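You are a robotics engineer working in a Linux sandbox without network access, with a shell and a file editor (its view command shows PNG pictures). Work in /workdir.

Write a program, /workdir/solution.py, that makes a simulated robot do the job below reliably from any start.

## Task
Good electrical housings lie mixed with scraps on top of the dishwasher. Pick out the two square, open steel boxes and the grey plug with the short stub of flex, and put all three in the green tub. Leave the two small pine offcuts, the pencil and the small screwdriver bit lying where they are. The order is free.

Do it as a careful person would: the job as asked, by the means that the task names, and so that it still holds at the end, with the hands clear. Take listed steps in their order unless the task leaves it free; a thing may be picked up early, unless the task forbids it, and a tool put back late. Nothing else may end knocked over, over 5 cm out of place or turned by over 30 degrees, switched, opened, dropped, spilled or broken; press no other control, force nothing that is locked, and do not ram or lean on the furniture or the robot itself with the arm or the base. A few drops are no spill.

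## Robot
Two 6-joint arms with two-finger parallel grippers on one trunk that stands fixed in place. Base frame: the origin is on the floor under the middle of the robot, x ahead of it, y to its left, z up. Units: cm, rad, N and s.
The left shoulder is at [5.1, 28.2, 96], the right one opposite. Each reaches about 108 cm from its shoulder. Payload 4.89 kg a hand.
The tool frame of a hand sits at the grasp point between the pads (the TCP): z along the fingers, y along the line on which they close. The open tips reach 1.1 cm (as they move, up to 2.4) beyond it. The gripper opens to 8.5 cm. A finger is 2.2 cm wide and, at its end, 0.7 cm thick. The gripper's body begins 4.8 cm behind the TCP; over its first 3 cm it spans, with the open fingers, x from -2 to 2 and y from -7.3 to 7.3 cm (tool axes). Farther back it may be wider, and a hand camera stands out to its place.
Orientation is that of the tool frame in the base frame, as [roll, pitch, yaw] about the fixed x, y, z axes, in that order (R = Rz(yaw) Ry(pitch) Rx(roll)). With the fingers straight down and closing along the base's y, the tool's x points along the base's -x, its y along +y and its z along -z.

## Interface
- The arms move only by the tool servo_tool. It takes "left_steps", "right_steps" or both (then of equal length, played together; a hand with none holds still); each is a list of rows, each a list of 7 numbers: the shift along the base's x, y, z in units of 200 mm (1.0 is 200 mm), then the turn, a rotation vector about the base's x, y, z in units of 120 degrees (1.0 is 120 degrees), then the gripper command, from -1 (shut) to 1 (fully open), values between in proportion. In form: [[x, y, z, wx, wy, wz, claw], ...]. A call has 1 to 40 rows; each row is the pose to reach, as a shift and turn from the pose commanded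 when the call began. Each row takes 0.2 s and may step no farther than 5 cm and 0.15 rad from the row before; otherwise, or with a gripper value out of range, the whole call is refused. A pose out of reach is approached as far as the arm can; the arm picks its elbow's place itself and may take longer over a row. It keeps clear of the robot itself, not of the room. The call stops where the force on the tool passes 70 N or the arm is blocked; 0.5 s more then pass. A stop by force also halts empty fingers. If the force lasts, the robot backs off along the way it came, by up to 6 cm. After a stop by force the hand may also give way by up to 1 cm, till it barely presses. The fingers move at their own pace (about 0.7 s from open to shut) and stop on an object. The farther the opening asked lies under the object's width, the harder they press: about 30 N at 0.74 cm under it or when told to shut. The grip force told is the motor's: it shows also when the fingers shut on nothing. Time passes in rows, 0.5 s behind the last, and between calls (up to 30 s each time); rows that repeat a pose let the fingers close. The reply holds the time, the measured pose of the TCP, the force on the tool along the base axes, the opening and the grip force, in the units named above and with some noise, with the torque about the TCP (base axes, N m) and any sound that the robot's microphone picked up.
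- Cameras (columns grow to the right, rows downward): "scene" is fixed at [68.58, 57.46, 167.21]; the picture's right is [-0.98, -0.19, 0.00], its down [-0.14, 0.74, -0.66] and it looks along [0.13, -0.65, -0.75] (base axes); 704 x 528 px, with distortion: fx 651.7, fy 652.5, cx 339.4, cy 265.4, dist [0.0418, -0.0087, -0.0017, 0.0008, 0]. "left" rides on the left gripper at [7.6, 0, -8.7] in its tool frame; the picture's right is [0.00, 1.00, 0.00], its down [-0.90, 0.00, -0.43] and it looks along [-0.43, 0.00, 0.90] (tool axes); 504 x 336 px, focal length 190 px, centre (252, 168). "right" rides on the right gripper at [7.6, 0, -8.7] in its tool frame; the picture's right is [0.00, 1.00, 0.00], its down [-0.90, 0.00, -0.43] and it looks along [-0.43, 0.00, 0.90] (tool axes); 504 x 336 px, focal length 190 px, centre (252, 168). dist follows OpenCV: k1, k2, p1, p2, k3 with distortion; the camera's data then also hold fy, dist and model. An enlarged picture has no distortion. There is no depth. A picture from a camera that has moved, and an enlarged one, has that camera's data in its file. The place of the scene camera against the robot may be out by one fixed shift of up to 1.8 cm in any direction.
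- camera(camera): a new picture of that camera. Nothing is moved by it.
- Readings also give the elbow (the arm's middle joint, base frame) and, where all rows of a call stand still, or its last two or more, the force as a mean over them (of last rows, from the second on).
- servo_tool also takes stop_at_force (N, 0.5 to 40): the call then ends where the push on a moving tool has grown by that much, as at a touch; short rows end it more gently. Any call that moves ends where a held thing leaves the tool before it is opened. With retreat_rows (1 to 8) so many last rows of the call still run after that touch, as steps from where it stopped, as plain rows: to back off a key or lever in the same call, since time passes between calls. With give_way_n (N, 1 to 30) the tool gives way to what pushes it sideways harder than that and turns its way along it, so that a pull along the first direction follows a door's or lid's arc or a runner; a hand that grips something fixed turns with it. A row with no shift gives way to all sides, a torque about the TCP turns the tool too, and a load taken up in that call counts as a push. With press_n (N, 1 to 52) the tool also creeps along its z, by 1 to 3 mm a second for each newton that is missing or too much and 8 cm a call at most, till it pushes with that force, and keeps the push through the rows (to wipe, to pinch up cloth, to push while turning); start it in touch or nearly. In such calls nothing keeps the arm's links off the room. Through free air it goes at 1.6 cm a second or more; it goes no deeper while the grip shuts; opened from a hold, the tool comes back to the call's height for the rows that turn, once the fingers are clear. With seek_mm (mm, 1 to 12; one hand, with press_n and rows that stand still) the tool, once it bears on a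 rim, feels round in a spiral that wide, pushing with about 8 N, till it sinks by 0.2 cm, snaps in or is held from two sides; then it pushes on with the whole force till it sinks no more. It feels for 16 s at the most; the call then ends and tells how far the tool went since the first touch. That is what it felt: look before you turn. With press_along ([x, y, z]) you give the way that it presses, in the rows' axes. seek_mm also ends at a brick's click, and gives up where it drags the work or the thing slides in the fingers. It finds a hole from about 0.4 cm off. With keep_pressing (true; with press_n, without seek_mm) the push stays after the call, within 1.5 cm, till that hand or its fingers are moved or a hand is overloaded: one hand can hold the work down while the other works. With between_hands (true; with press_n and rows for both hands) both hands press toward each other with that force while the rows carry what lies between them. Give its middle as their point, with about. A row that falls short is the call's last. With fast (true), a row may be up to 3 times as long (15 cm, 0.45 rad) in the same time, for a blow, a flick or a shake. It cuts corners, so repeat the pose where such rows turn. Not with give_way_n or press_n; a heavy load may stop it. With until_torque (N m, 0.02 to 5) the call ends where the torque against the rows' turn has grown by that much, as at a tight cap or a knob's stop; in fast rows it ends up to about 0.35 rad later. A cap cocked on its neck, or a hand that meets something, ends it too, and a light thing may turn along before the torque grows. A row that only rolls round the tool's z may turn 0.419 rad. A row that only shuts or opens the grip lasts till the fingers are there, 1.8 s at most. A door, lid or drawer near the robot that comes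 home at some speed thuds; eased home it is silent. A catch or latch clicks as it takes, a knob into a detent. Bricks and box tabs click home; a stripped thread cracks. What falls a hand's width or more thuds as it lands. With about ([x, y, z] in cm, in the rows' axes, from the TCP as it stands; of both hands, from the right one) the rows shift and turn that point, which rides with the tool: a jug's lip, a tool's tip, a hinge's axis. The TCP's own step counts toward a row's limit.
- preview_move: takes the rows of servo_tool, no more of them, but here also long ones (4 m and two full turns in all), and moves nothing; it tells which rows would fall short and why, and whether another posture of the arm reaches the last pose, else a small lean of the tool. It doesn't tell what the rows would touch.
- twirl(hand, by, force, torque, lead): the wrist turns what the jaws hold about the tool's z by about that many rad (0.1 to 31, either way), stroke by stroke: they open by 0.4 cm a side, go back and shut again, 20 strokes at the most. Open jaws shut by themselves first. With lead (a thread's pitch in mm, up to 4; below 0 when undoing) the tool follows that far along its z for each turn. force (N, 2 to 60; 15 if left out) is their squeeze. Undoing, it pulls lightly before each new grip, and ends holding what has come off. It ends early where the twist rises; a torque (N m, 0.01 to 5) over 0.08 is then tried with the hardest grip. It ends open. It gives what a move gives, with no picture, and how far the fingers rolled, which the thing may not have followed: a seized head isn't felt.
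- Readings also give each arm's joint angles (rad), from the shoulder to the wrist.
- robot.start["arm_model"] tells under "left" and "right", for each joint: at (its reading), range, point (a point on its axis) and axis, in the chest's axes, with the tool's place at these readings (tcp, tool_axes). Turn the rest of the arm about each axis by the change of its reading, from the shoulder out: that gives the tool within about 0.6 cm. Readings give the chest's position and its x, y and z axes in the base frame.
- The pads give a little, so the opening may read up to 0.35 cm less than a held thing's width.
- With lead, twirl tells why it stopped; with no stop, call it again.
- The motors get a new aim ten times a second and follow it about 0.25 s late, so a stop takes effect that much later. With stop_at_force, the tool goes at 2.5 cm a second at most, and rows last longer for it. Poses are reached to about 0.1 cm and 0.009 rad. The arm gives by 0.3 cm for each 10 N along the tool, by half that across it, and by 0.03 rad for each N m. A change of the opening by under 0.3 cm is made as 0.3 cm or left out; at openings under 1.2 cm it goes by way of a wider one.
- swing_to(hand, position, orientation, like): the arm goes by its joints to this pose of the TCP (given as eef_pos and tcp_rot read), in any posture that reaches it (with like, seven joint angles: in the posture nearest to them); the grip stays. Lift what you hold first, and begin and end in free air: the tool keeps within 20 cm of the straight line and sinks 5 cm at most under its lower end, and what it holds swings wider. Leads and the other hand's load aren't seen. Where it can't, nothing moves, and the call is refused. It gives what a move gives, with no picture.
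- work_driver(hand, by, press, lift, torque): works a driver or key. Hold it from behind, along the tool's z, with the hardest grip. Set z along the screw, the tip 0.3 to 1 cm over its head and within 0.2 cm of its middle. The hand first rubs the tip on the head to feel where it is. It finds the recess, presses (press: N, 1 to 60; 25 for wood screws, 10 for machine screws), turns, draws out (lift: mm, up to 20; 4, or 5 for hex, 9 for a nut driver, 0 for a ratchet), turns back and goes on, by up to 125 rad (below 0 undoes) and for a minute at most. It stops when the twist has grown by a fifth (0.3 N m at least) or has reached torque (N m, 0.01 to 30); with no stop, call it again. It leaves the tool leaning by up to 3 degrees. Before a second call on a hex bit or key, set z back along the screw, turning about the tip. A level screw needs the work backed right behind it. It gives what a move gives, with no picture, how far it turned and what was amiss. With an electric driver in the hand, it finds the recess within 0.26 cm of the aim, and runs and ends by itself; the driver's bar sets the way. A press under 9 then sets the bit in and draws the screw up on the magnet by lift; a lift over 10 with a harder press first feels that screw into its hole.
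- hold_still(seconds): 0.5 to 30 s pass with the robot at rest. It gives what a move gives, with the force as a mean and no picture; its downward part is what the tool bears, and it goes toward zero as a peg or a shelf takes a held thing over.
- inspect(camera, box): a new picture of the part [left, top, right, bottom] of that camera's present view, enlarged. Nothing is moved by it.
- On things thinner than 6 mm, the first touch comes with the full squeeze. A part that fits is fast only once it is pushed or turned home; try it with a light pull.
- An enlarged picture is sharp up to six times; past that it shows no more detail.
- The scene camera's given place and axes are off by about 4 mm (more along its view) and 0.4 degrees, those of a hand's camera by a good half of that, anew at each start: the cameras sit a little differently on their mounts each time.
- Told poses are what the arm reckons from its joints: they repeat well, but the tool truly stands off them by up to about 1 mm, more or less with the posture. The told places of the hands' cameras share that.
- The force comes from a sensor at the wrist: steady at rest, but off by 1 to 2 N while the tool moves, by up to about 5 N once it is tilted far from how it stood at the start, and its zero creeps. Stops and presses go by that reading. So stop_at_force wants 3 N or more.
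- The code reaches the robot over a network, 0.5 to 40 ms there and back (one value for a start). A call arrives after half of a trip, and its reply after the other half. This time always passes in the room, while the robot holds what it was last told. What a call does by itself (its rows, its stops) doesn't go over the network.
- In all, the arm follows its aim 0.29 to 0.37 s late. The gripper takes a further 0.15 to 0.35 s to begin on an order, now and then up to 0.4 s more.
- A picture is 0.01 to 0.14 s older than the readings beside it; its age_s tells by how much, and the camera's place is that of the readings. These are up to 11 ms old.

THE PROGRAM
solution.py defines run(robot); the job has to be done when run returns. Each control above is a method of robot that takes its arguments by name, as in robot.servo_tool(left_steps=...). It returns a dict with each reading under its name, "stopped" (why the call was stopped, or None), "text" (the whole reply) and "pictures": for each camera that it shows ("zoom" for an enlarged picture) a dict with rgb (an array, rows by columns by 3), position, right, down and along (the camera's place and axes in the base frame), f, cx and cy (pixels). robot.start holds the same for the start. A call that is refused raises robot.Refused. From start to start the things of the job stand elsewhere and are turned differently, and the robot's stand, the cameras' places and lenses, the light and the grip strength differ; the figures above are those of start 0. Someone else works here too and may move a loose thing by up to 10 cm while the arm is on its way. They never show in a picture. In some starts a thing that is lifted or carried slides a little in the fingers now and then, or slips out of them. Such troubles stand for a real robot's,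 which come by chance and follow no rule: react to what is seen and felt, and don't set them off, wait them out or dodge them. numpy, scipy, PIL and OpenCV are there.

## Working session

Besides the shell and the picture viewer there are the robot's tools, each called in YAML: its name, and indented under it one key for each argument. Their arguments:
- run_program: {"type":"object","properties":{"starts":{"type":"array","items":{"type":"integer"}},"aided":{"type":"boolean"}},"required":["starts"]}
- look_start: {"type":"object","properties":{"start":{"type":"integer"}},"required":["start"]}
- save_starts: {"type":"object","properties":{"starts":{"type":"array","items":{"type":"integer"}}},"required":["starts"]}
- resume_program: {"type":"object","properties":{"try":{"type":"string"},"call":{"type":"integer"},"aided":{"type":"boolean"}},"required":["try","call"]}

Start 0 reads:
t: 0.0
left_eef_pos: [49.89, 25.54, 118.2]
left_tcp_rot: [3.142, 0.0, 3.14]
left_wrist_force: [0.0, 0.0, 0.0]
left_moment: [0.0, 0.0, 0.0]
left_width: 8.51
left_finger_force: 0.0
left_joint angles: [0.07, -0.096, 0.0, 1.562, 1.466, 1.571, 0.068]
left_elbow: [1.91, 41.6, 138.29]
right_eef_pos: [51.52, -22.17, 120.17]
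right_tcp_rot: [-3.141, -0.002, 3.14]
right_wrist_force: [0.0, 0.0, 0.0]
right_moment: [0.0, 0.0, 0.0]
right_width: 8.51
right_finger_force: 0.1
right_joint angles: [0.138, -0.023, 0.0, 1.442, 1.419, 1.571, 0.138]
right_elbow: [5.01, -41.4, 138.51]
chest position: [-0.0, 0.0, 95.99]
chest axes: [[1.0, 0.0, 0.0], [0.0, 1.0, 0.0], [0.0, 0.0, 1.0]]
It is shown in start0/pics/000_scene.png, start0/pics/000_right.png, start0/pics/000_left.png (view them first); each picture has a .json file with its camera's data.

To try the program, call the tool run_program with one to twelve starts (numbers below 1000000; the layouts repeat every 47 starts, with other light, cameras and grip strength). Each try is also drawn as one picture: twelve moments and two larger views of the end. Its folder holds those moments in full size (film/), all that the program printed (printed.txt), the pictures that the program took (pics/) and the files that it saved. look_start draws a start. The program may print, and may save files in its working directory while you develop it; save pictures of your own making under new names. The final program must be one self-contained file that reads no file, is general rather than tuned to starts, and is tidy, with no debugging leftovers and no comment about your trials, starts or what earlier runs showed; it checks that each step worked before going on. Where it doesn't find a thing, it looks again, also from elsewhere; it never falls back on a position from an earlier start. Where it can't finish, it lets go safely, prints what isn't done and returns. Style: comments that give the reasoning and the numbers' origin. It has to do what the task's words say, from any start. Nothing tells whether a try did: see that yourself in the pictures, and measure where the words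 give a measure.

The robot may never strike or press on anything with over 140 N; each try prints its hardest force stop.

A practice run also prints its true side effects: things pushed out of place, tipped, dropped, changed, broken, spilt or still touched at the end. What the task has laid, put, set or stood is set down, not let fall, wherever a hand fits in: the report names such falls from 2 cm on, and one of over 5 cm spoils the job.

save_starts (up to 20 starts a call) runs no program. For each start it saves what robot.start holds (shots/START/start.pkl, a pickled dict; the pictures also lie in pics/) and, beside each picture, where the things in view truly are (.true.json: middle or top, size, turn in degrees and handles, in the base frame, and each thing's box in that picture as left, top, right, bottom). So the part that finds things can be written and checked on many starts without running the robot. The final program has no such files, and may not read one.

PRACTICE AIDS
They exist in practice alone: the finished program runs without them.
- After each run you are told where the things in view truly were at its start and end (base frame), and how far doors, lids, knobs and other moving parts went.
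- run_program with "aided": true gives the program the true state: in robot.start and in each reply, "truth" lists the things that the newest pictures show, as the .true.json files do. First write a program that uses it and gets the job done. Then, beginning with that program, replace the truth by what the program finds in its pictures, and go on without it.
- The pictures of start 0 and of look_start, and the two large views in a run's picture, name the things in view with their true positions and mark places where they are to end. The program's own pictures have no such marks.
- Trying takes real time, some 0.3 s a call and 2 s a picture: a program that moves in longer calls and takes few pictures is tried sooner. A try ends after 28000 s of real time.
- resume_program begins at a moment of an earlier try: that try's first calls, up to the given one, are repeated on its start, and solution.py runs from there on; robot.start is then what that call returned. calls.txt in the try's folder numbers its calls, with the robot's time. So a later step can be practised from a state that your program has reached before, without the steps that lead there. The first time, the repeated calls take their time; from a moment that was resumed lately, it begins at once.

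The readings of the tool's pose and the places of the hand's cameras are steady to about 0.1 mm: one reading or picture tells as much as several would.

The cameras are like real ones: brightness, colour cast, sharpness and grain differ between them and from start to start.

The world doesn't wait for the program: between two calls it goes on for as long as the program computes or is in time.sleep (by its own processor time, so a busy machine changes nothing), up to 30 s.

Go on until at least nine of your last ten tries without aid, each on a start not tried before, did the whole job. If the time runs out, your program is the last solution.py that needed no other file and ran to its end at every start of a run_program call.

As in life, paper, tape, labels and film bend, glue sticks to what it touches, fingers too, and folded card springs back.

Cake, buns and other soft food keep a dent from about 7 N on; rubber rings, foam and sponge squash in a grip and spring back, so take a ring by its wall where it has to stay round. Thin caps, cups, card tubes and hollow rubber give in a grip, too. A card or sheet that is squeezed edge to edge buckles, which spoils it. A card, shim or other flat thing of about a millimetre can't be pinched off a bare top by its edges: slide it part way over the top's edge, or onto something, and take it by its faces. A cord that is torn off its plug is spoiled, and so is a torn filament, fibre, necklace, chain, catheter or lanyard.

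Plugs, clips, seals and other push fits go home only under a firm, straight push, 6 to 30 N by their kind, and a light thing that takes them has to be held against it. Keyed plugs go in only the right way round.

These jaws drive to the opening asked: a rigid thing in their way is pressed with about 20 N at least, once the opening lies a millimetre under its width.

```bash
cd /workdir; ls -laR . | head -50; cat start0/pics/*.json; nproc; python3 -c "import cv2, scipy, numpy, sys; print(cv2.__version__, scipy.__version__, numpy.__version__, sys.version)"; pip list 2>/dev/null
```

```text
.:
total 16
drwxr-xr-x  4 agent agent 4096 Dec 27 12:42 .
drwxr-xr-x 22 root  root  4096 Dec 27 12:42 ..
drwxr-xr-x  2 agent agent 4096 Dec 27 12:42 pics
drwxr-xr-x  3 agent agent 4096 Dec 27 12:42 start0

./pics:
total 8
drwxr-xr-x 2 agent agent 4096 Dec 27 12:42 .
drwxr-xr-x 4 agent agent 4096 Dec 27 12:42 ..

./start0:
total 12
drwxr-xr-x 3 agent agent 4096 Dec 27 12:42 .
drwxr-xr-x 4 agent agent 4096 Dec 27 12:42 ..
drwxr-xr-x 2 agent agent 4096 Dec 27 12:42 pics

./start0/pics:
total 876
drwxr-xr-x 2 agent agent   4096 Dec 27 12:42 .
drwxr-xr-x 3 agent agent   4096 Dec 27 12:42 ..
-rw-r--r-- 1 agent agent    192 Jan  1  1970 000_left.json
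-rw-r--r-- 1 agent agent 194978 Jan  1  1970 000_left.png
-rw-r--r-- 1 agent agent    192 Jan  1  1970 000_right.json
-rw-r--r-- 1 agent agent 219907 Jan  1  1970 000_right.png
-rw-r--r-- 1 agent agent    275 Jan  1  1970 000_scene.json
-rw-r--r-- 1 agent agent 455314 Jan  1  1970 000_scene.png
{"position": [42.4, 25.56, 126.88], "right": [0.0017, 1.0, 0.0016], "down": [0.9024, -0.0023, 0.4308], "along": [0.4308, 0.0006, -0.9024], "f": 189.8, "cx": 252.0, "cy": 168.0, "age_s": 0.031}{"position": [43.86, -22.12, 128.87], "right": [0.0015, 1.0, 0.0015], "down": [0.903, -0.0019, 0.4296], "along": [0.4296, 0.0008, -0.903], "f": 189.8, "cx": 252.0, "cy": 168.0, "age_s": 0.022}{"position": [68.58, 57.46, 167.21], "right": [-0.9815, -0.1914, 0.0], "down": [-0.144, 0.7384, -0.6588], "along": [0.1261, -0.6466, -0.7523], "f": 651.7, "cx": 339.4, "cy": 265.4, "fy": 652.5, "dist": [0.0418, -0.0087, -0.0017, 0.0008, 0], "model": "radial", "age_s": 0.026}2
4.12.0 1.16.1 2.3.5 3.13.15 (main, Aug  5 2026, 12:25:43) [GCC 15.3.0]
```

View /workdir/start0/pics/000_scene.png

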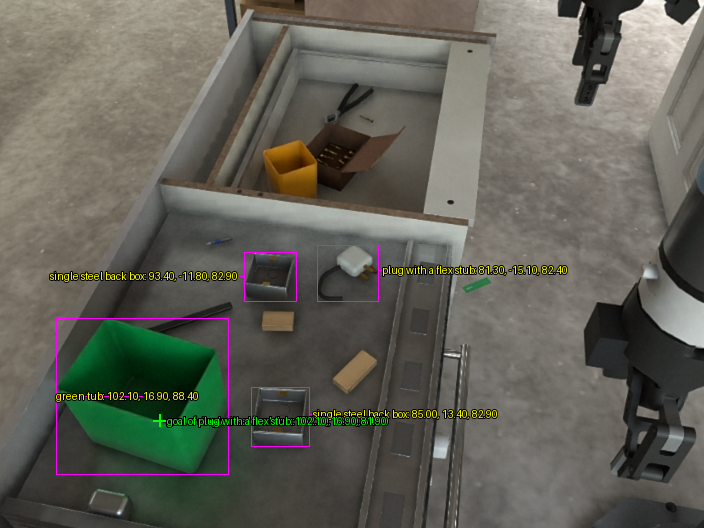

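View /workdir/start0/pics/000_right.png

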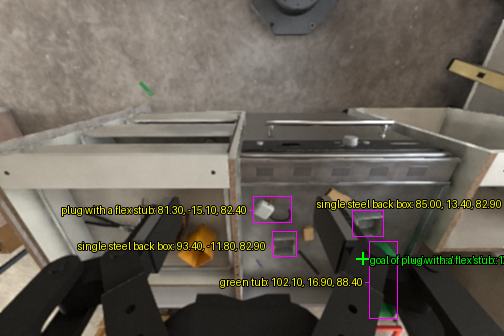

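View /workdir/start0/pics/000_left.png

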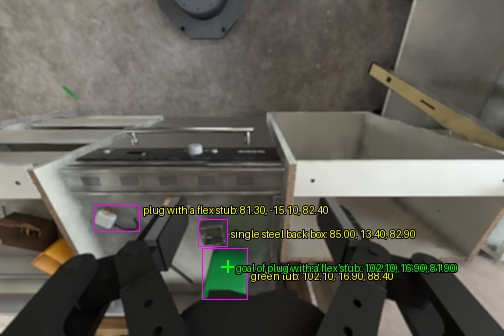

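save_starts:
  starts: [0,1,2,3,4,5,6,7,8,9,10,11,12,13,14,15,16,17,18,19]

```text
shots/0: start.pkl, pics/000_scene.true.json, pics/000_right.true.json, pics/000_left.true.json
shots/1: start.pkl, pics/000_scene.true.json, pics/000_right.true.json, pics/000_left.true.json
shots/2: start.pkl, pics/000_scene.true.json, pics/000_right.true.json, pics/000_left.true.json
shots/3: start.pkl, pics/000_scene.true.json, pics/000_right.true.json, pics/000_left.true.json
shots/4: start.pkl, pics/000_scene.true.json, pics/000_right.true.json, pics/000_left.true.json
shots/5: start.pkl, pics/000_scene.true.json, pics/000_right.true.json, pics/000_left.true.json
shots/6: start.pkl, pics/000_scene.true.json, pics/000_right.true.json, pics/000_left.true.json
shots/7: start.pkl, pics/000_scene.true.json, pics/000_right.true.json, pics/000_left.true.json
shots/8: start.pkl, pics/000_scene.true.json, pics/000_right.true.json, pics/000_left.true.json
shots/9: start.pkl, pics/000_scene.true.json, pics/000_right.true.json, pics/000_left.true.json
shots/10: start.pkl, pics/000_scene.true.json, pics/000_right.true.json, pics/000_left.true.json
shots/11: start.pkl, pics/000_scene.true.json, pics/000_right.true.json, pics/000_left.true.json
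shots/12: start.pkl, pics/000_scene.true.json, pics/000_right.true.json, pics/000_left.true.json
shots/13: start.pkl, pics/000_scene.true.json, pics/000_right.true.json, pics/000_left.true.json
shots/14: start.pkl, pics/000_scene.true.json, pics/000_right.true.json, pics/000_left.true.json
shots/15: start.pkl, pics/000_scene.true.json, pics/000_right.true.json, pics/000_left.true.json
shots/16: start.pkl, pics/000_scene.true.json, pics/000_right.true.json, pics/000_left.true.json
shots/17: start.pkl, pics/000_scene.true.json, pics/000_right.true.json, pics/000_left.true.json
shots/18: start.pkl, pics/000_scene.true.json, pics/000_right.true.json, pics/000_left.true.json
shots/19: start.pkl, pics/000_scene.true.json, pics/000_right.true.json, pics/000_left.true.json
```

```bash
cd /workdir; ls shots/0 shots/0/pics; cat shots/0/pics/000_scene.true.json; python3 -c "
import pickle
s=pickle.load(open('shots/0/start.pkl','rb'))
for k,v in s.items():
    if k=='pictures':
        for c,p in v.items():
            print(c,{a:(b if a!='rgb' else b.shape) for a,b in p.items()})
    else: print(k,':',v)
"
```

```text
shots/0:
pics
start.pkl

shots/0/pics:
000_left.json
000_left.png
000_left.true.json
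000_right.json
000_right.png
000_right.true.json
000_scene.json
000_scene.png
000_scene.true.json
{"time_s": 0.0, "things": [{"name": "single steel back box", "centre": [85.0, 13.4, 82.9], "size": [7.2, 7.2, 3.5], "yaw": 98.0, "tilt": 0, "foot_top_z": [81.2, 84.7], "box": [251, 387, 309, 446]}, {"name": "green tub", "centre": [102.1, 16.9, 88.4], "size": [17.0, 12.0, 14.5], "yaw": -7.0, "tilt": 0, "foot_top_z": [81.2, 95.7], "box": [56, 318, 228, 474]}, {"name": "single steel back box", "centre": [93.4, -11.8, 82.9], "size": [7.2, 7.2, 3.5], "yaw": 93.0, "tilt": 0, "foot_top_z": [81.2, 84.7], "box": [244, 252, 296, 301]}, {"name": "plug with a flex stub", "centre": [81.3, -15.1, 82.4], "size": [6.9, 12.1, 2.5], "yaw": 146.0, "tilt": 0, "foot_top_z": [81.1, 83.6], "box": [317, 245, 378, 301]}]}stopped : None
text : t: 0.0
left_eef_pos: [49.89, 25.54, 118.2]
left_tcp_rot: [3.142, 0.0, 3.14]
left_wrist_force: [0.0, 0.0, 0.0]
left_moment: [0.0, 0.0, 0.0]
left_width: 8.51
left_finger_force: 0.0
left_joint angles: [0.07, -0.096, 0.0, 1.562, 1.466, 1.571, 0.068]
left_elbow: [1.91, 41.6, 138.29]
right_eef_pos: [51.52, -22.17, 120.17]
right_tcp_rot: [-3.141, -0.002, 3.14]
right_wrist_force: [0.0, 0.0, 0.0]
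right_moment: [0.0, 0.0, 0.0]
right_width: 8.51
right_finger_force: 0.1
right_joint angles: [0.138, -0.023, 0.0, 1.442, 1.419, 1.571, 0.138]
right_elbow: [5.01, -41.4, 138.51]
chest position: [-0.0, 0.0, 95.99]
chest axes: [[1.0, 0.0, 0.0], [0.0, 1.0, 0.0], [0.0, 0.0, 1.0]]
t : 0.0
left_eef_pos : [49.89, 25.54, 118.2]
left_tcp_rot : [3.142, 0.0, 3.14]
left_wrist_force : [0.0, 0.0, 0.0]
left_moment : [0.0, 0.0, 0.0]
left_width : 8.51
left_finger_force : 0.0
left_joint angles : [0.07, -0.096, 0.0, 1.562, 1.466, 1.571, 0.068]
left_elbow : [1.91, 41.6, 138.29]
right_eef_pos : [51.52, -22.17, 120.17]
right_tcp_rot : [-3.141, -0.002, 3.14]
right_wrist_force : [0.0, 0.0, 0.0]
right_moment : [0.0, 0.0, 0.0]
right_width : 8.51
right_finger_force : 0.1
right_joint angles : [0.138, -0.023, 0.0, 1.442, 1.419, 1.571, 0.138]
right_elbow : [5.01, -41.4, 138.51]
chest position : [-0.0, 0.0, 95.99]
chest axes : [[1.0, 0.0, 0.0], [0.0, 1.0, 0.0], [0.0, 0.0, 1.0]]
scene {'position': array([ 68.58,  57.46, 167.21]), 'right': array([-0.9815, -0.1914,  0.    ]), 'down': array([-0.144 ,  0.7384, -0.6588]), 'along': array([ 0.1261, -0.6466, -0.7523]), 'f': 651.7, 'cx': 339.4, 'cy': 265.4, 'fy': 652.5, 'dist': array([ 0.0418, -0.0087, -0.0017,  0.0008,  0.    ]), 'model': 'radial', 'age_s': 0.026, 'rgb': (528, 704, 3)}
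right {'position': array([ 43.86, -22.12, 128.87]), 'right': array([0.0015, 1.    , 0.0015]), 'down': array([ 0.903 , -0.0019,  0.4296]), 'along': array([ 4.296e-01,  8.000e-04, -9.030e-01]), 'f': 189.8, 'cx': 252.0, 'cy': 168.0, 'age_s': 0.022, 'rgb': (336, 504, 3)}
left {'position': array([ 42.4 ,  25.56, 126.88]), 'right': array([0.0017, 1.    , 0.0016]), 'down': array([ 0.9024, -0.0023,  0.4308]), 'along': array([ 4.308e-01,  6.000e-04, -9.024e-01]), 'f': 189.8, 'cx': 252.0, 'cy': 168.0, 'age_s': 0.031, 'rgb': (336, 504, 3)}
arm_model : {'left': {'at': [0.06912, -0.09582, 0.0, 1.56137, 1.46625, 1.5708, 0.06754], 'range': [[-2.96706, 2.96706], [-1.65806, 1.95477], [0.0, 0.0], [0.03491, 2.86234], [-1.15192, 4.76475], [-2.96706, 2.96706], [-3.05433, 3.05433]], 'point': [[6.0, 42.0, 0.0], [5.05, 28.23, 0.0], [5.05, 28.23, 0.0], [1.9, 41.58, 42.31], [40.79, 38.89, 46.42], [39.91, 26.22, 46.42], [49.9, 25.53, 36.43]], 'axis': [[0.0, 0.0, -1.0], [0.0691, 0.9976, 0.0], [0.0, 0.0, 0.0], [0.0691, 0.9976, 0.0], [-0.0691, -0.9976, 0.0], [0.9976, -0.0691, 0.0007], [-0.0007, 0.0, 1.0]], 'slides': [False, False, False, False, False, False, False], 'tcp': [49.9, 25.53, 22.22], 'tool_axes': [[-1.0, 0.0015, -0.0007], [0.0015, 1.0, 0.0], [0.0007, 0.0, -1.0]]}, 'right': {'at': [0.13753, -0.02217, 0.0, 1.44164, 1.4186, 1.5708, 0.13858], 'range': [[-2.96706, 2.96706], [-1.65806, 1.95477], [0.0, 0.0], [0.03491, 2.86234], [-1.15192, 4.76475], [-2.96706, 2.96706], [-3.05433, 3.05433]], 'point': [[6.0, -42.0, 0.0], [4.11, -28.33, 0.0], [4.11, -28.33, 0.0], [4.97, -41.44, 42.49], [43.36, -36.12, 48.4], [41.62, -23.54, 48.4], [51.52, -22.17, 38.39]], 'axis': [[0.0, 0.0, 1.0], [-0.1371, 0.9906, 0.0], [0.0, 0.0, 0.0], [-0.1371, 0.9906, 0.0], [0.1371, -0.9906, 0.0], [-0.9906, -0.1371, 0.0009], [-0.0009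, -0.0001, -1.0]], 'slides': [False, False, False, False, False, False, False], 'tcp': [51.5, -22.17, 24.18], 'tool_axes': [[-1.0, 0.0011, 0.0009], [0.0011, 1.0, -0.0001], [-0.0009, -0.0001, -1.0]]}}
```

```bash
cd /workdir; mkdir -p dev; python3 -c "
import pickle,numpy as np,cv2
for g in range(5):
    ims=[]
    for i in range(4*g,4*g+4):
        s=pickle.load(open(f'shots/{i}/start.pkl','rb'))
        im=s['pictures']['scene']['rgb'][:,:,::-1].copy()
        cv2.putText(im,str(i),(10,30),0,1,(0,255,255),2)
        ims.append(im)
        print(i,im.shape,s['pictures']['scene']['position'],s['pictures']['scene']['along'],s['pictures']['scene']['f'])
    cv2.imwrite(f'dev/m{g}.png',np.vstack([np.hstack(ims[:2]),np.hstack(ims[2:])]))
"
```

```text
0 (528, 704, 3) [ 68.58  57.46 167.21] [ 0.1261 -0.6466 -0.7523] 651.7
1 (528, 704, 3) [ 67.46 -61.44 167.96] [-0.0192  0.6598 -0.7512] 585.1
2 (528, 704, 3) [139.3   35.43 155.99] [-0.6707 -0.3738 -0.6406] 493.5
3 (528, 704, 3) [ 77.55 -48.81 169.65] [-0.0925  0.5957 -0.7979] 520.4
4 (528, 704, 3) [ 66.55 -56.11 172.84] [ 0.0252  0.6406 -0.7675] 581.8
5 (528, 704, 3) [117.42  13.83 172.83] [-0.5014 -0.1965 -0.8426] 511.7
6 (528, 704, 3) [ 71.26  66.38 168.76] [ 0.0365 -0.6589 -0.7513] 599.8
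7 (528, 704, 3) [ 67.91  58.57 161.86] [ 0.1044 -0.6585 -0.7453] 661.1
8 (528, 704, 3) [ 82.67 -70.94 156.54] [-0.1852  0.7573 -0.6262] 573.4
9 (528, 704, 3) [ 89.63 -62.42 158.03] [-0.2923  0.6499 -0.7016] 516.0
10 (528, 704, 3) [ 81.65 -65.53 155.83] [-0.1157  0.7446 -0.6574] 535.4
11 (528, 704, 3) [114.66  25.11 172.48] [-0.4939 -0.3382 -0.8011] 426.1
12 (528, 704, 3) [ 73.91  69.9  161.84] [ 0.0241 -0.7802 -0.6251] 546.9
13 (528, 704, 3) [138.1  -39.64 148.43] [-0.7299  0.4162 -0.5423] 544.0
14 (528, 704, 3) [131.78  -6.72 161.33] [-0.7007  0.0813 -0.7088] 567.5
15 (528, 704, 3) [117.45 -33.72 170.27] [-0.4738  0.421  -0.7735] 488.7
16 (528, 704, 3) [141.73 -22.45 158.69] [-0.7021  0.2881 -0.6512] 479.7
17 (528, 704, 3) [ 88.67 -64.02 164.51] [-0.229   0.6969 -0.6796] 566.1
18 (528, 704, 3) [113.54 -86.91 182.05] [-0.3652  0.6614 -0.6551] 715.3
19 (528, 704, 3) [140.1  -17.36 160.69] [-0.7245  0.2372 -0.6472] 618.2
```

View /workdir/dev/m0.png

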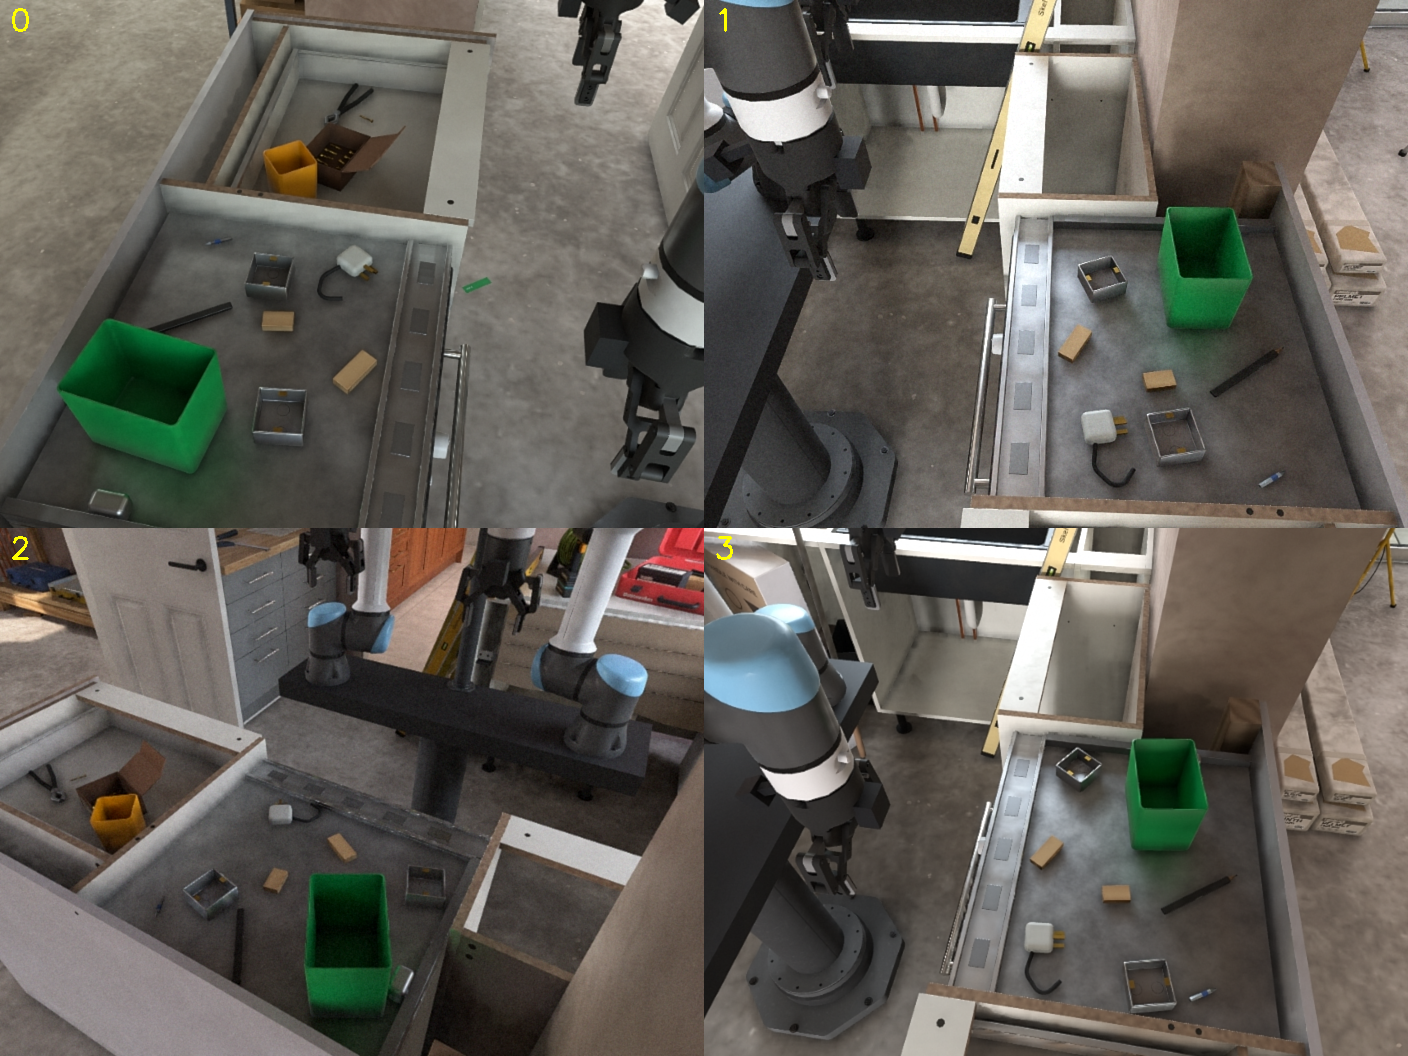

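View /workdir/dev/m1.png

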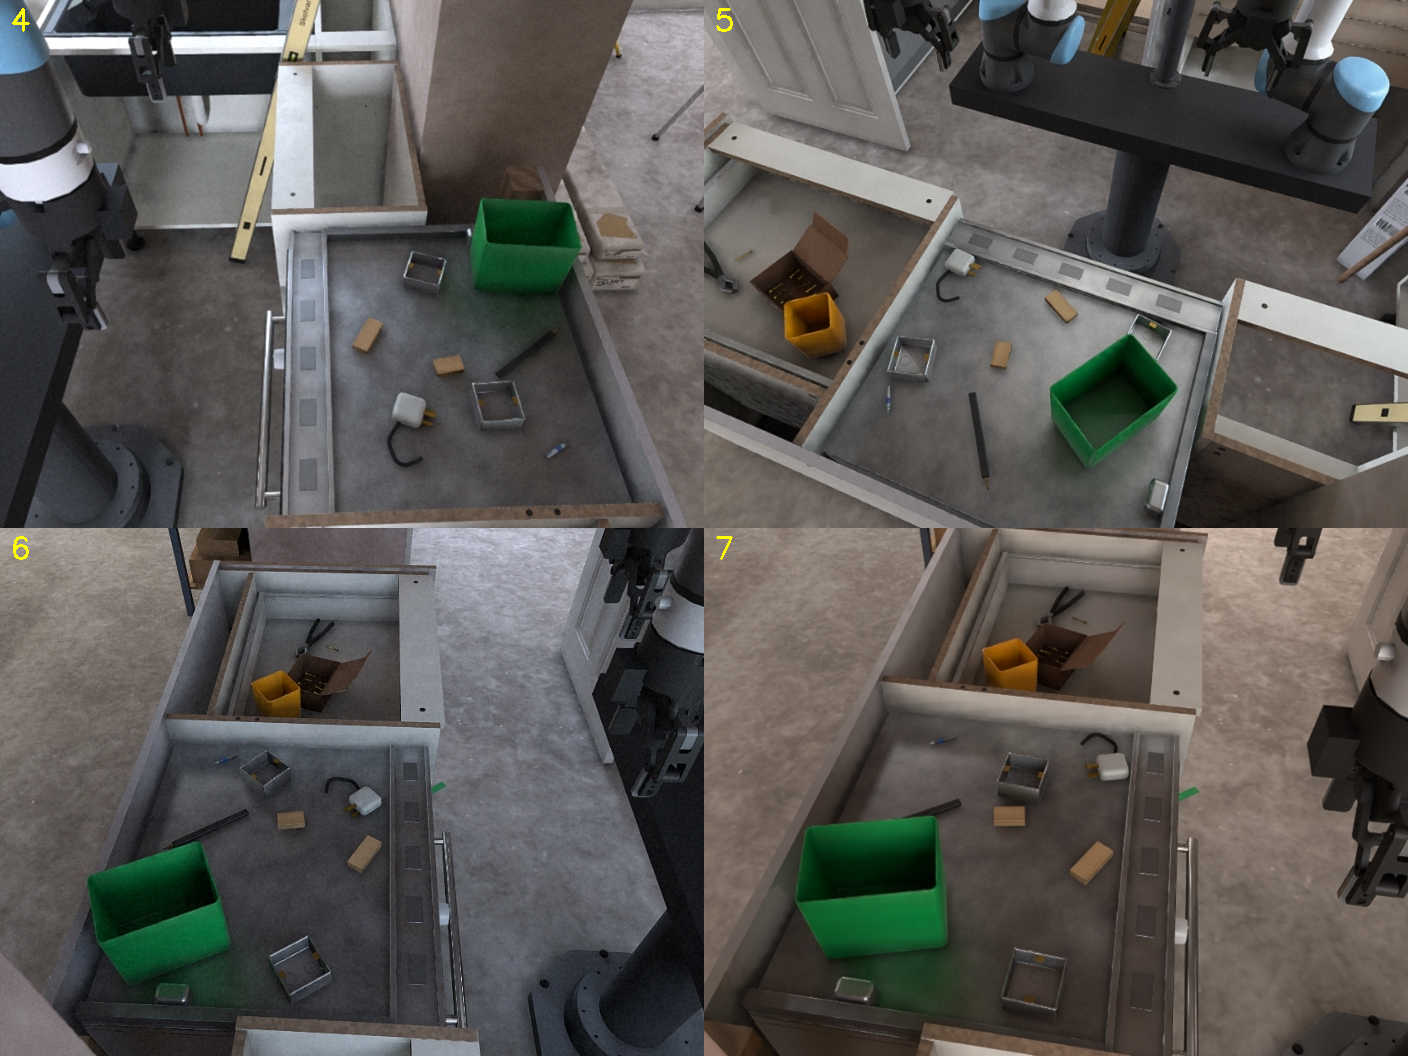

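View /workdir/dev/m2.png

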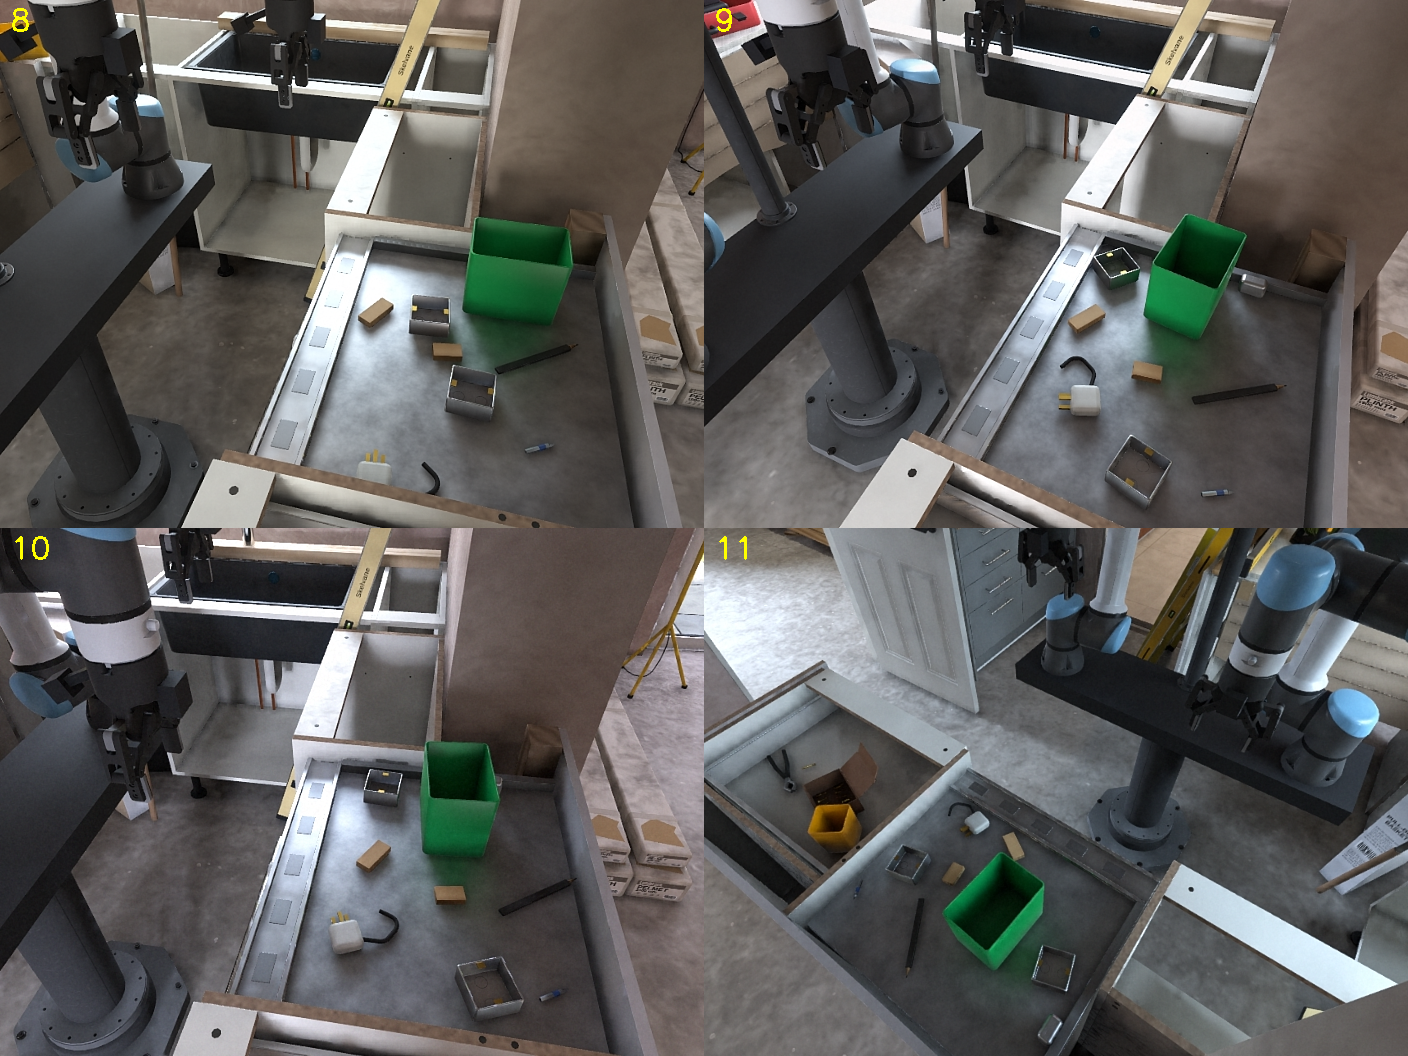

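View /workdir/dev/m3.png

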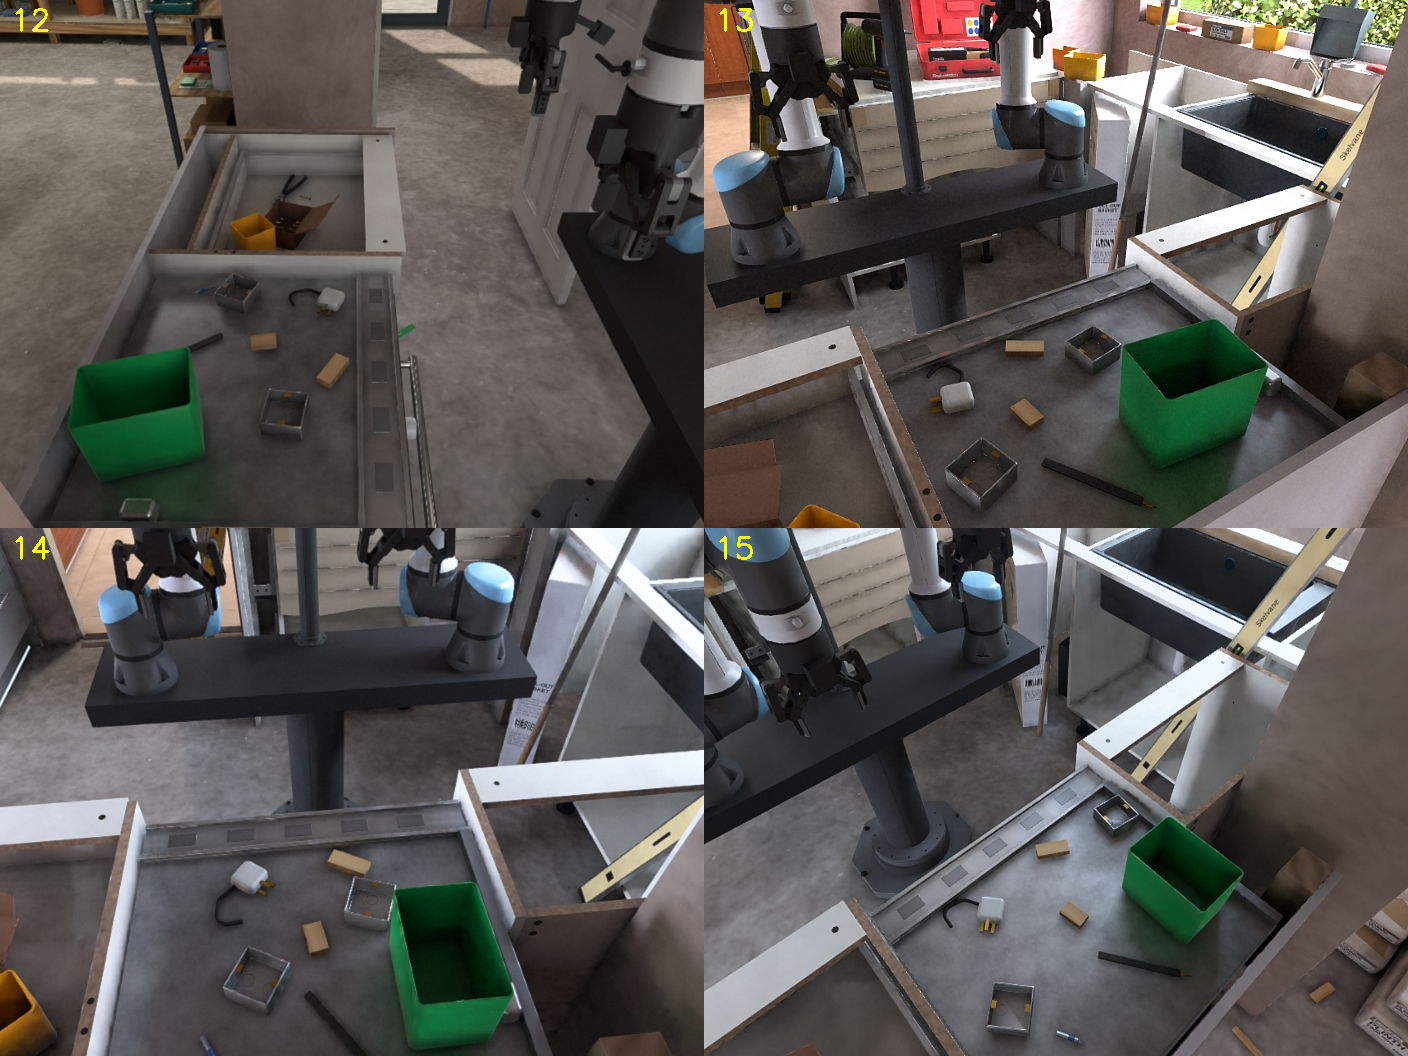

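View /workdir/dev/m4.png

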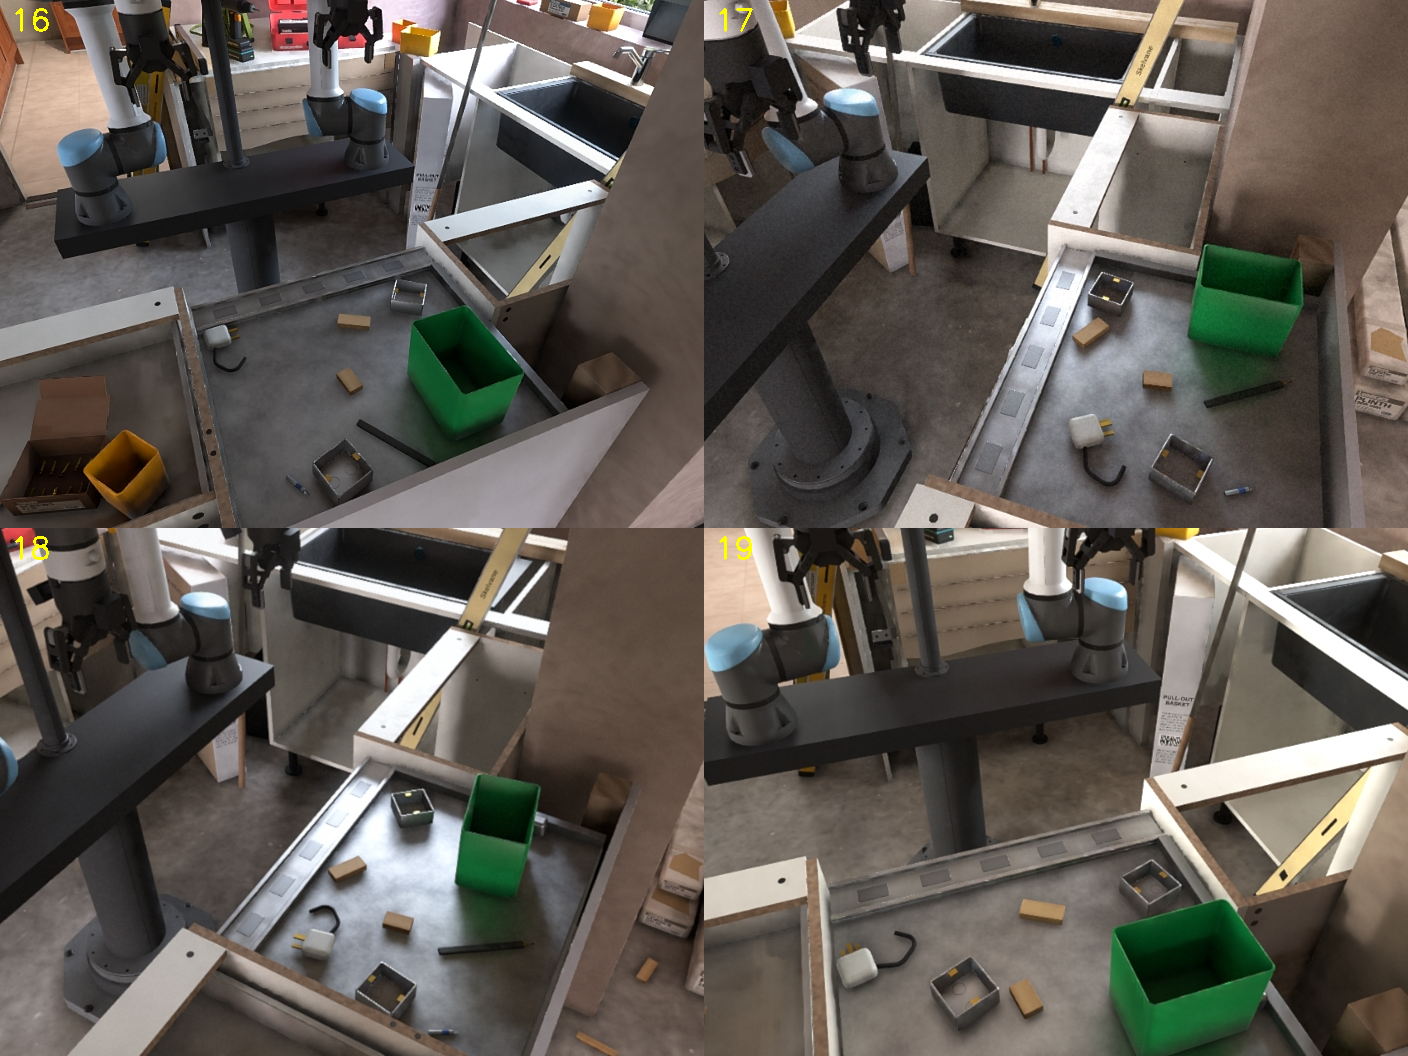

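```bash
cd /workdir; python3 -c "
import json,pickle
for i in range(20):
    d={}
    for c in ['scene','left','right']:
        for t in json.load(open(f'shots/{i}/pics/000_{c}.true.json'))['things']:
            d[(t['name'],tuple(t['centre']))]=t
    s=pickle.load(open(f'shots/{i}/start.pkl','rb'))
    print(i,s['left_eef_pos'],s['right_eef_pos'],s['chest position'])
    for k in sorted(d):
        t=d[k];print('   ',t['name'][:12],t['centre'],t['size'],t['yaw'],t['tilt'],t['foot_top_z'])
"
```

```text
0 [49.89, 25.54, 118.2] [51.52, -22.17, 120.17] [-0.0, 0.0, 95.99]
    green tub [102.1, 16.9, 88.4] [17.0, 12.0, 14.5] -7.0 0 [81.2, 95.7]
    plug with a  [81.3, -15.1, 82.4] [6.9, 12.1, 2.5] 146.0 0 [81.1, 83.6]
    single steel [85.0, 13.4, 82.9] [7.2, 7.2, 3.5] 98.0 0 [81.2, 84.7]
    single steel [93.4, -11.8, 82.9] [7.2, 7.2, 3.5] 93.0 0 [81.2, 84.7]
1 [36.92, 12.0, 126.78] [43.93, -17.75, 123.75] [-0.01, -0.01, 95.99]
    green tub [93.1, 10.0, 88.4] [17.0, 12.0, 14.5] 91.0 0 [81.2, 95.7]
    plug with a  [76.2, -21.5, 82.4] [6.9, 12.1, 2.5] 10.0 0 [81.1, 83.6]
    single steel [76.1, 11.7, 82.9] [7.2, 7.2, 3.5] 22.0 0 [81.2, 84.7]
    single steel [86.1, -19.7, 82.9] [7.2, 7.2, 3.5] 101.0 0 [81.2, 84.7]
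2 [44.44, 16.61, 121.24] [43.6, -18.67, 122.83] [0.01, 0.0, 96.0]
    green tub [99.7, 15.9, 88.4] [17.0, 12.0, 14.5] 29.0 0 [81.2, 95.7]
    plug with a  [71.4, -12.3, 82.4] [6.9, 12.1, 2.5] -147.0 0 [81.1, 83.6]
    single steel [78.2, 21.2, 82.9] [7.2, 7.2, 3.5] 21.0 0 [81.2, 84.7]
    single steel [99.2, -13.2, 82.9] [7.2, 7.2, 3.5] -13.0 0 [81.2, 84.7]
3 [42.31, 21.29, 125.08] [52.02, -20.82, 117.07] [-0.01, -0.01, 96.01]
    green tub [91.9, 15.2, 88.4] [17.0, 12.0, 14.5] -82.0 0 [81.2, 95.7]
    plug with a  [73.5, -17.8, 82.4] [6.9, 12.1, 2.5] 5.0 0 [81.1, 83.6]
    single steel [74.9, 24.1, 82.9] [7.2, 7.2, 3.5] -125.0 0 [81.2, 84.7]
    single steel [91.1, -20.0, 82.9] [7.2, 7.2, 3.5] -167.0 0 [81.2, 84.7]
4 [42.84, 20.33, 125.28] [43.26, -19.41, 126.48] [-0.01, 0.01, 96.02]
    green tub [104.1, 16.8, 88.4] [17.0, 12.0, 14.5] 174.0 0 [81.2, 95.7]
    plug with a  [79.1, -17.1, 82.4] [6.9, 12.1, 2.5] -21.0 0 [81.1, 83.6]
    single steel [85.9, 15.6, 82.9] [7.2, 7.2, 3.5] 160.0 0 [81.2, 84.7]
    single steel [94.2, -13.3, 82.9] [7.2, 7.2, 3.5] -177.0 0 [81.2, 84.7]
5 [44.59, 16.14, 122.91] [56.01, -33.27, 120.79] [0.0, -0.01, 95.99]
    green tub [88.6, 13.3, 88.4] [17.0, 12.0, 14.5] 146.0 0 [81.2, 95.7]
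    plug with a  [72.8, -24.5, 82.4] [6.9, 12.1, 2.5] 85.0 0 [81.1, 83.6]
    single steel [72.4, 16.2, 82.9] [7.2, 7.2, 3.5] -9.0 0 [81.2, 84.7]
    single steel [92.1, -23.5, 82.9] [7.2, 7.2, 3.5] -75.0 0 [81.2, 84.7]
6 [43.59, 18.59, 124.52] [37.59, -9.72, 123.73] [0.01, -0.03, 96.0]
    green tub [101.4, 19.7, 88.4] [17.0, 12.0, 14.5] 26.0 0 [81.2, 95.7]
    plug with a  [74.3, -12.1, 82.4] [6.9, 12.1, 2.5] 43.0 0 [81.1, 83.6]
    single steel [80.3, 24.9, 82.9] [7.2, 7.2, 3.5] -146.0 0 [81.2, 84.7]
    single steel [91.1, -15.7, 82.9] [7.2, 7.2, 3.5] -131.0 0 [81.2, 84.7]
7 [50.86, 23.52, 122.15] [51.52, -22.0, 121.53] [0.02, -0.02, 96.01]
    green tub [98.4, 12.8, 88.4] [17.0, 12.0, 14.5] 16.0 0 [81.2, 95.7]
    plug with a  [71.6, -24.2, 82.4] [6.9, 12.1, 2.5] 17.0 0 [81.1, 83.6]
    single steel [76.2, 20.2, 82.9] [7.2, 7.2, 3.5] -94.0 0 [81.2, 84.7]
    single steel [84.0, -15.6, 82.9] [7.2, 7.2, 3.5] -5.0 0 [81.2, 84.7]
8 [53.16, 17.83, 119.03] [43.2, -19.62, 126.96] [0.01, 0.0, 96.03]
    green tub [95.0, 16.3, 88.4] [17.0, 12.0, 14.5] 0.0 0 [81.2, 95.7]
    pine offcut [71.0, 6.3, 81.9] [7.0, 3.0, 1.4] 60.0 0 [81.2, 82.6]
    plug with a  [80.5, -26.6, 82.4] [6.9, 12.1, 2.5] 97.0 0 [81.1, 83.6]
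    single steel [81.0, 6.7, 82.9] [7.2, 7.2, 3.5] 5.0 0 [81.2, 84.7]
    single steel [89.5, -9.6, 82.9] [7.2, 7.2, 3.5] 177.0 0 [81.2, 84.7]
9 [44.45, 16.46, 120.8] [42.62, -20.6, 124.15] [-0.0, 0.01, 95.98]
    green tub [87.2, 11.7, 88.4] [17.0, 12.0, 14.5] -98.0 0 [81.2, 95.7]
    plug with a  [74.9, -15.1, 82.4] [6.9, 12.1, 2.5] -157.0 0 [81.1, 83.6]
    single steel [72.0, 13.3, 82.9] [7.2, 7.2, 3.5] -41.0 0 [81.2, 84.7]
    single steel [88.7, -26.1, 82.9] [7.2, 7.2, 3.5] 77.0 0 [81.2, 84.7]
10 [43.76, 18.23, 124.06] [52.18, -20.43, 117.56] [0.0, -0.01, 95.99]
    green tub [90.5, 12.9, 88.4] [17.0, 12.0, 14.5] 94.0 0 [81.2, 95.7]
    plug with a  [76.9, -14.1, 82.4] [6.9, 12.1, 2.5] 113.0 0 [81.1, 83.6]
    single steel [76.4, 20.5, 82.9] [7.2, 7.2, 3.5] -94.0 0 [81.2, 84.7]
    single steel [95.9, -22.1, 82.9] [7.2, 7.2, 3.5] 112.0 0 [81.2, 84.7]
11 [52.01, 20.87, 118.75] [41.14, -23.77, 127.18] [0.01, 0.0, 96.01]
    green tub [92.9, -0.5, 88.4] [17.0, 12.0, 14.5] -3.0 0 [81.2, 95.7]
    plug with a  [76.2, -25.2, 82.4] [6.9, 12.1, 2.5] -14.0 0 [81.1, 83.6]
    single steel [94.2, 14.5, 82.9] [7.2, 7.2, 3.5] 108.0 0 [81.2, 84.7]
    single steel [94.5, -26.7, 82.9] [7.2, 7.2, 3.5] 104.0 0 [81.2, 84.7]
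12 [43.6, 18.72, 126.81] [43.59, -18.66, 126.1] [0.01, -0.01, 95.99]
    green tub [105.6, 17.1, 88.4] [17.0, 12.0, 14.5] 15.0 0 [81.2, 95.7]
    plug with a  [80.7, -17.4, 82.4] [6.9, 12.1, 2.5] 69.0 0 [81.1, 83.6]
    single steel [83.9, 12.7, 82.9] [7.2, 7.2, 3.5] 83.0 0 [81.2, 84.7]
    single steel [97.0, -17.9, 82.9] [7.2, 7.2, 3.5] -22.0 0 [81.2, 84.7]
13 [37.15, 11.27, 124.93] [47.37, -29.95, 119.9] [-0.0, -0.0, 96.0]
    green tub [98.1, 7.4, 88.4] [17.0, 12.0, 14.5] 84.0 0 [81.2, 95.7]
    plug with a  [72.8, -21.4, 82.4] [6.9, 12.1, 2.5] -102.0 0 [81.1, 83.6]
    single steel [78.4, 4.1, 82.9] [7.2, 7.2, 3.5] 101.0 0 [81.2, 84.7]
    single steel [92.1, -23.7, 82.9] [7.2, 7.2, 3.5] -70.0 0 [81.2, 84.7]
14 [45.82, 12.21, 120.93] [51.51, -22.2, 121.09] [-0.01, 0.0, 96.0]
    green tub [95.0, 10.9, 88.4] [17.0, 12.0, 14.5] 0.0 0 [81.2, 95.7]
    plug with a  [75.8, -17.8, 82.4] [6.9, 12.1, 2.5] 52.0 0 [81.1, 83.6]
    single steel [80.3, 3.2, 82.9] [7.2, 7.2, 3.5] -20.0 0 [81.2, 84.7]
    single steel [91.4, -15.1, 82.9] [7.2, 7.2, 3.5] -119.0 0 [81.2, 84.7]
15 [44.54, 16.25, 124.93] [52.72, -19.0, 119.83] [0.01, 0.01, 96.01]
    green tub [100.0, 16.4, 88.4] [17.0, 12.0, 14.5] 0.0 0 [81.2, 95.7]
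    plug with a  [76.5, -15.3, 82.4] [6.9, 12.1, 2.5] -49.0 0 [81.1, 83.6]
    single steel [79.4, 22.4, 82.9] [7.2, 7.2, 3.5] -97.0 0 [81.2, 84.7]
    single steel [95.5, -20.9, 82.9] [7.2, 7.2, 3.5] 42.0 0 [81.2, 84.7]
16 [43.54, 18.88, 126.2] [42.91, -20.09, 123.69] [0.0, -0.0, 96.02]
    green tub [100.0, 17.0, 88.4] [17.0, 12.0, 14.5] 0.0 0 [81.2, 95.7]
    plug with a  [73.1, -20.5, 82.4] [6.9, 12.1, 2.5] 92.0 0 [81.1, 83.6]
    single steel [74.5, 21.2, 82.9] [7.2, 7.2, 3.5] 53.0 0 [81.2, 84.7]
    single steel [106.5, -8.3, 82.9] [7.2, 7.2, 3.5] -74.0 0 [81.2, 84.7]
17 [36.08, 14.23, 126.95] [36.15, -14.04, 126.35] [-0.01, -0.01, 96.0]
    green tub [101.6, 17.1, 88.4] [17.0, 12.0, 14.5] -178.0 0 [81.2, 95.7]
    plug with a  [83.5, -16.8, 82.4] [6.9, 12.1, 2.5] 34.0 0 [81.1, 83.6]
    single steel [77.4, 16.7, 82.9] [7.2, 7.2, 3.5] 82.0 0 [81.2, 84.7]
    single steel [96.2, -16.2, 82.9] [7.2, 7.2, 3.5] 164.0 0 [81.2, 84.7]
18 [45.02, 14.96, 124.5] [40.91, -23.83, 127.65] [-0.0, -0.02, 95.98]
    green tub [94.2, 12.3, 88.4] [17.0, 12.0, 14.5] 101.0 0 [81.2, 95.7]
    plug with a  [73.5, -18.4, 82.4] [6.9, 12.1, 2.5] -168.0 0 [81.1, 83.6]
    single steel [75.0, 17.3, 82.9] [7.2, 7.2, 3.5] 132.0 0 [81.2, 84.7]
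    single steel [89.7, -25.1, 82.9] [7.2, 7.2, 3.5] -10.0 0 [81.2, 84.7]
19 [51.25, 22.77, 122.76] [43.65, -18.61, 122.9] [0.01, 0.01, 96.03]
    green tub [102.1, 14.7, 88.4] [17.0, 12.0, 14.5] -90.0 0 [81.2, 95.7]
    plug with a  [80.0, -24.0, 82.4] [6.9, 12.1, 2.5] -169.0 0 [81.1, 83.6]
    single steel [81.8, 20.1, 82.9] [7.2, 7.2, 3.5] 107.0 0 [81.2, 84.7]
    single steel [91.0, -13.1, 82.9] [7.2, 7.2, 3.5] -160.0 0 [81.2, 84.7]
```

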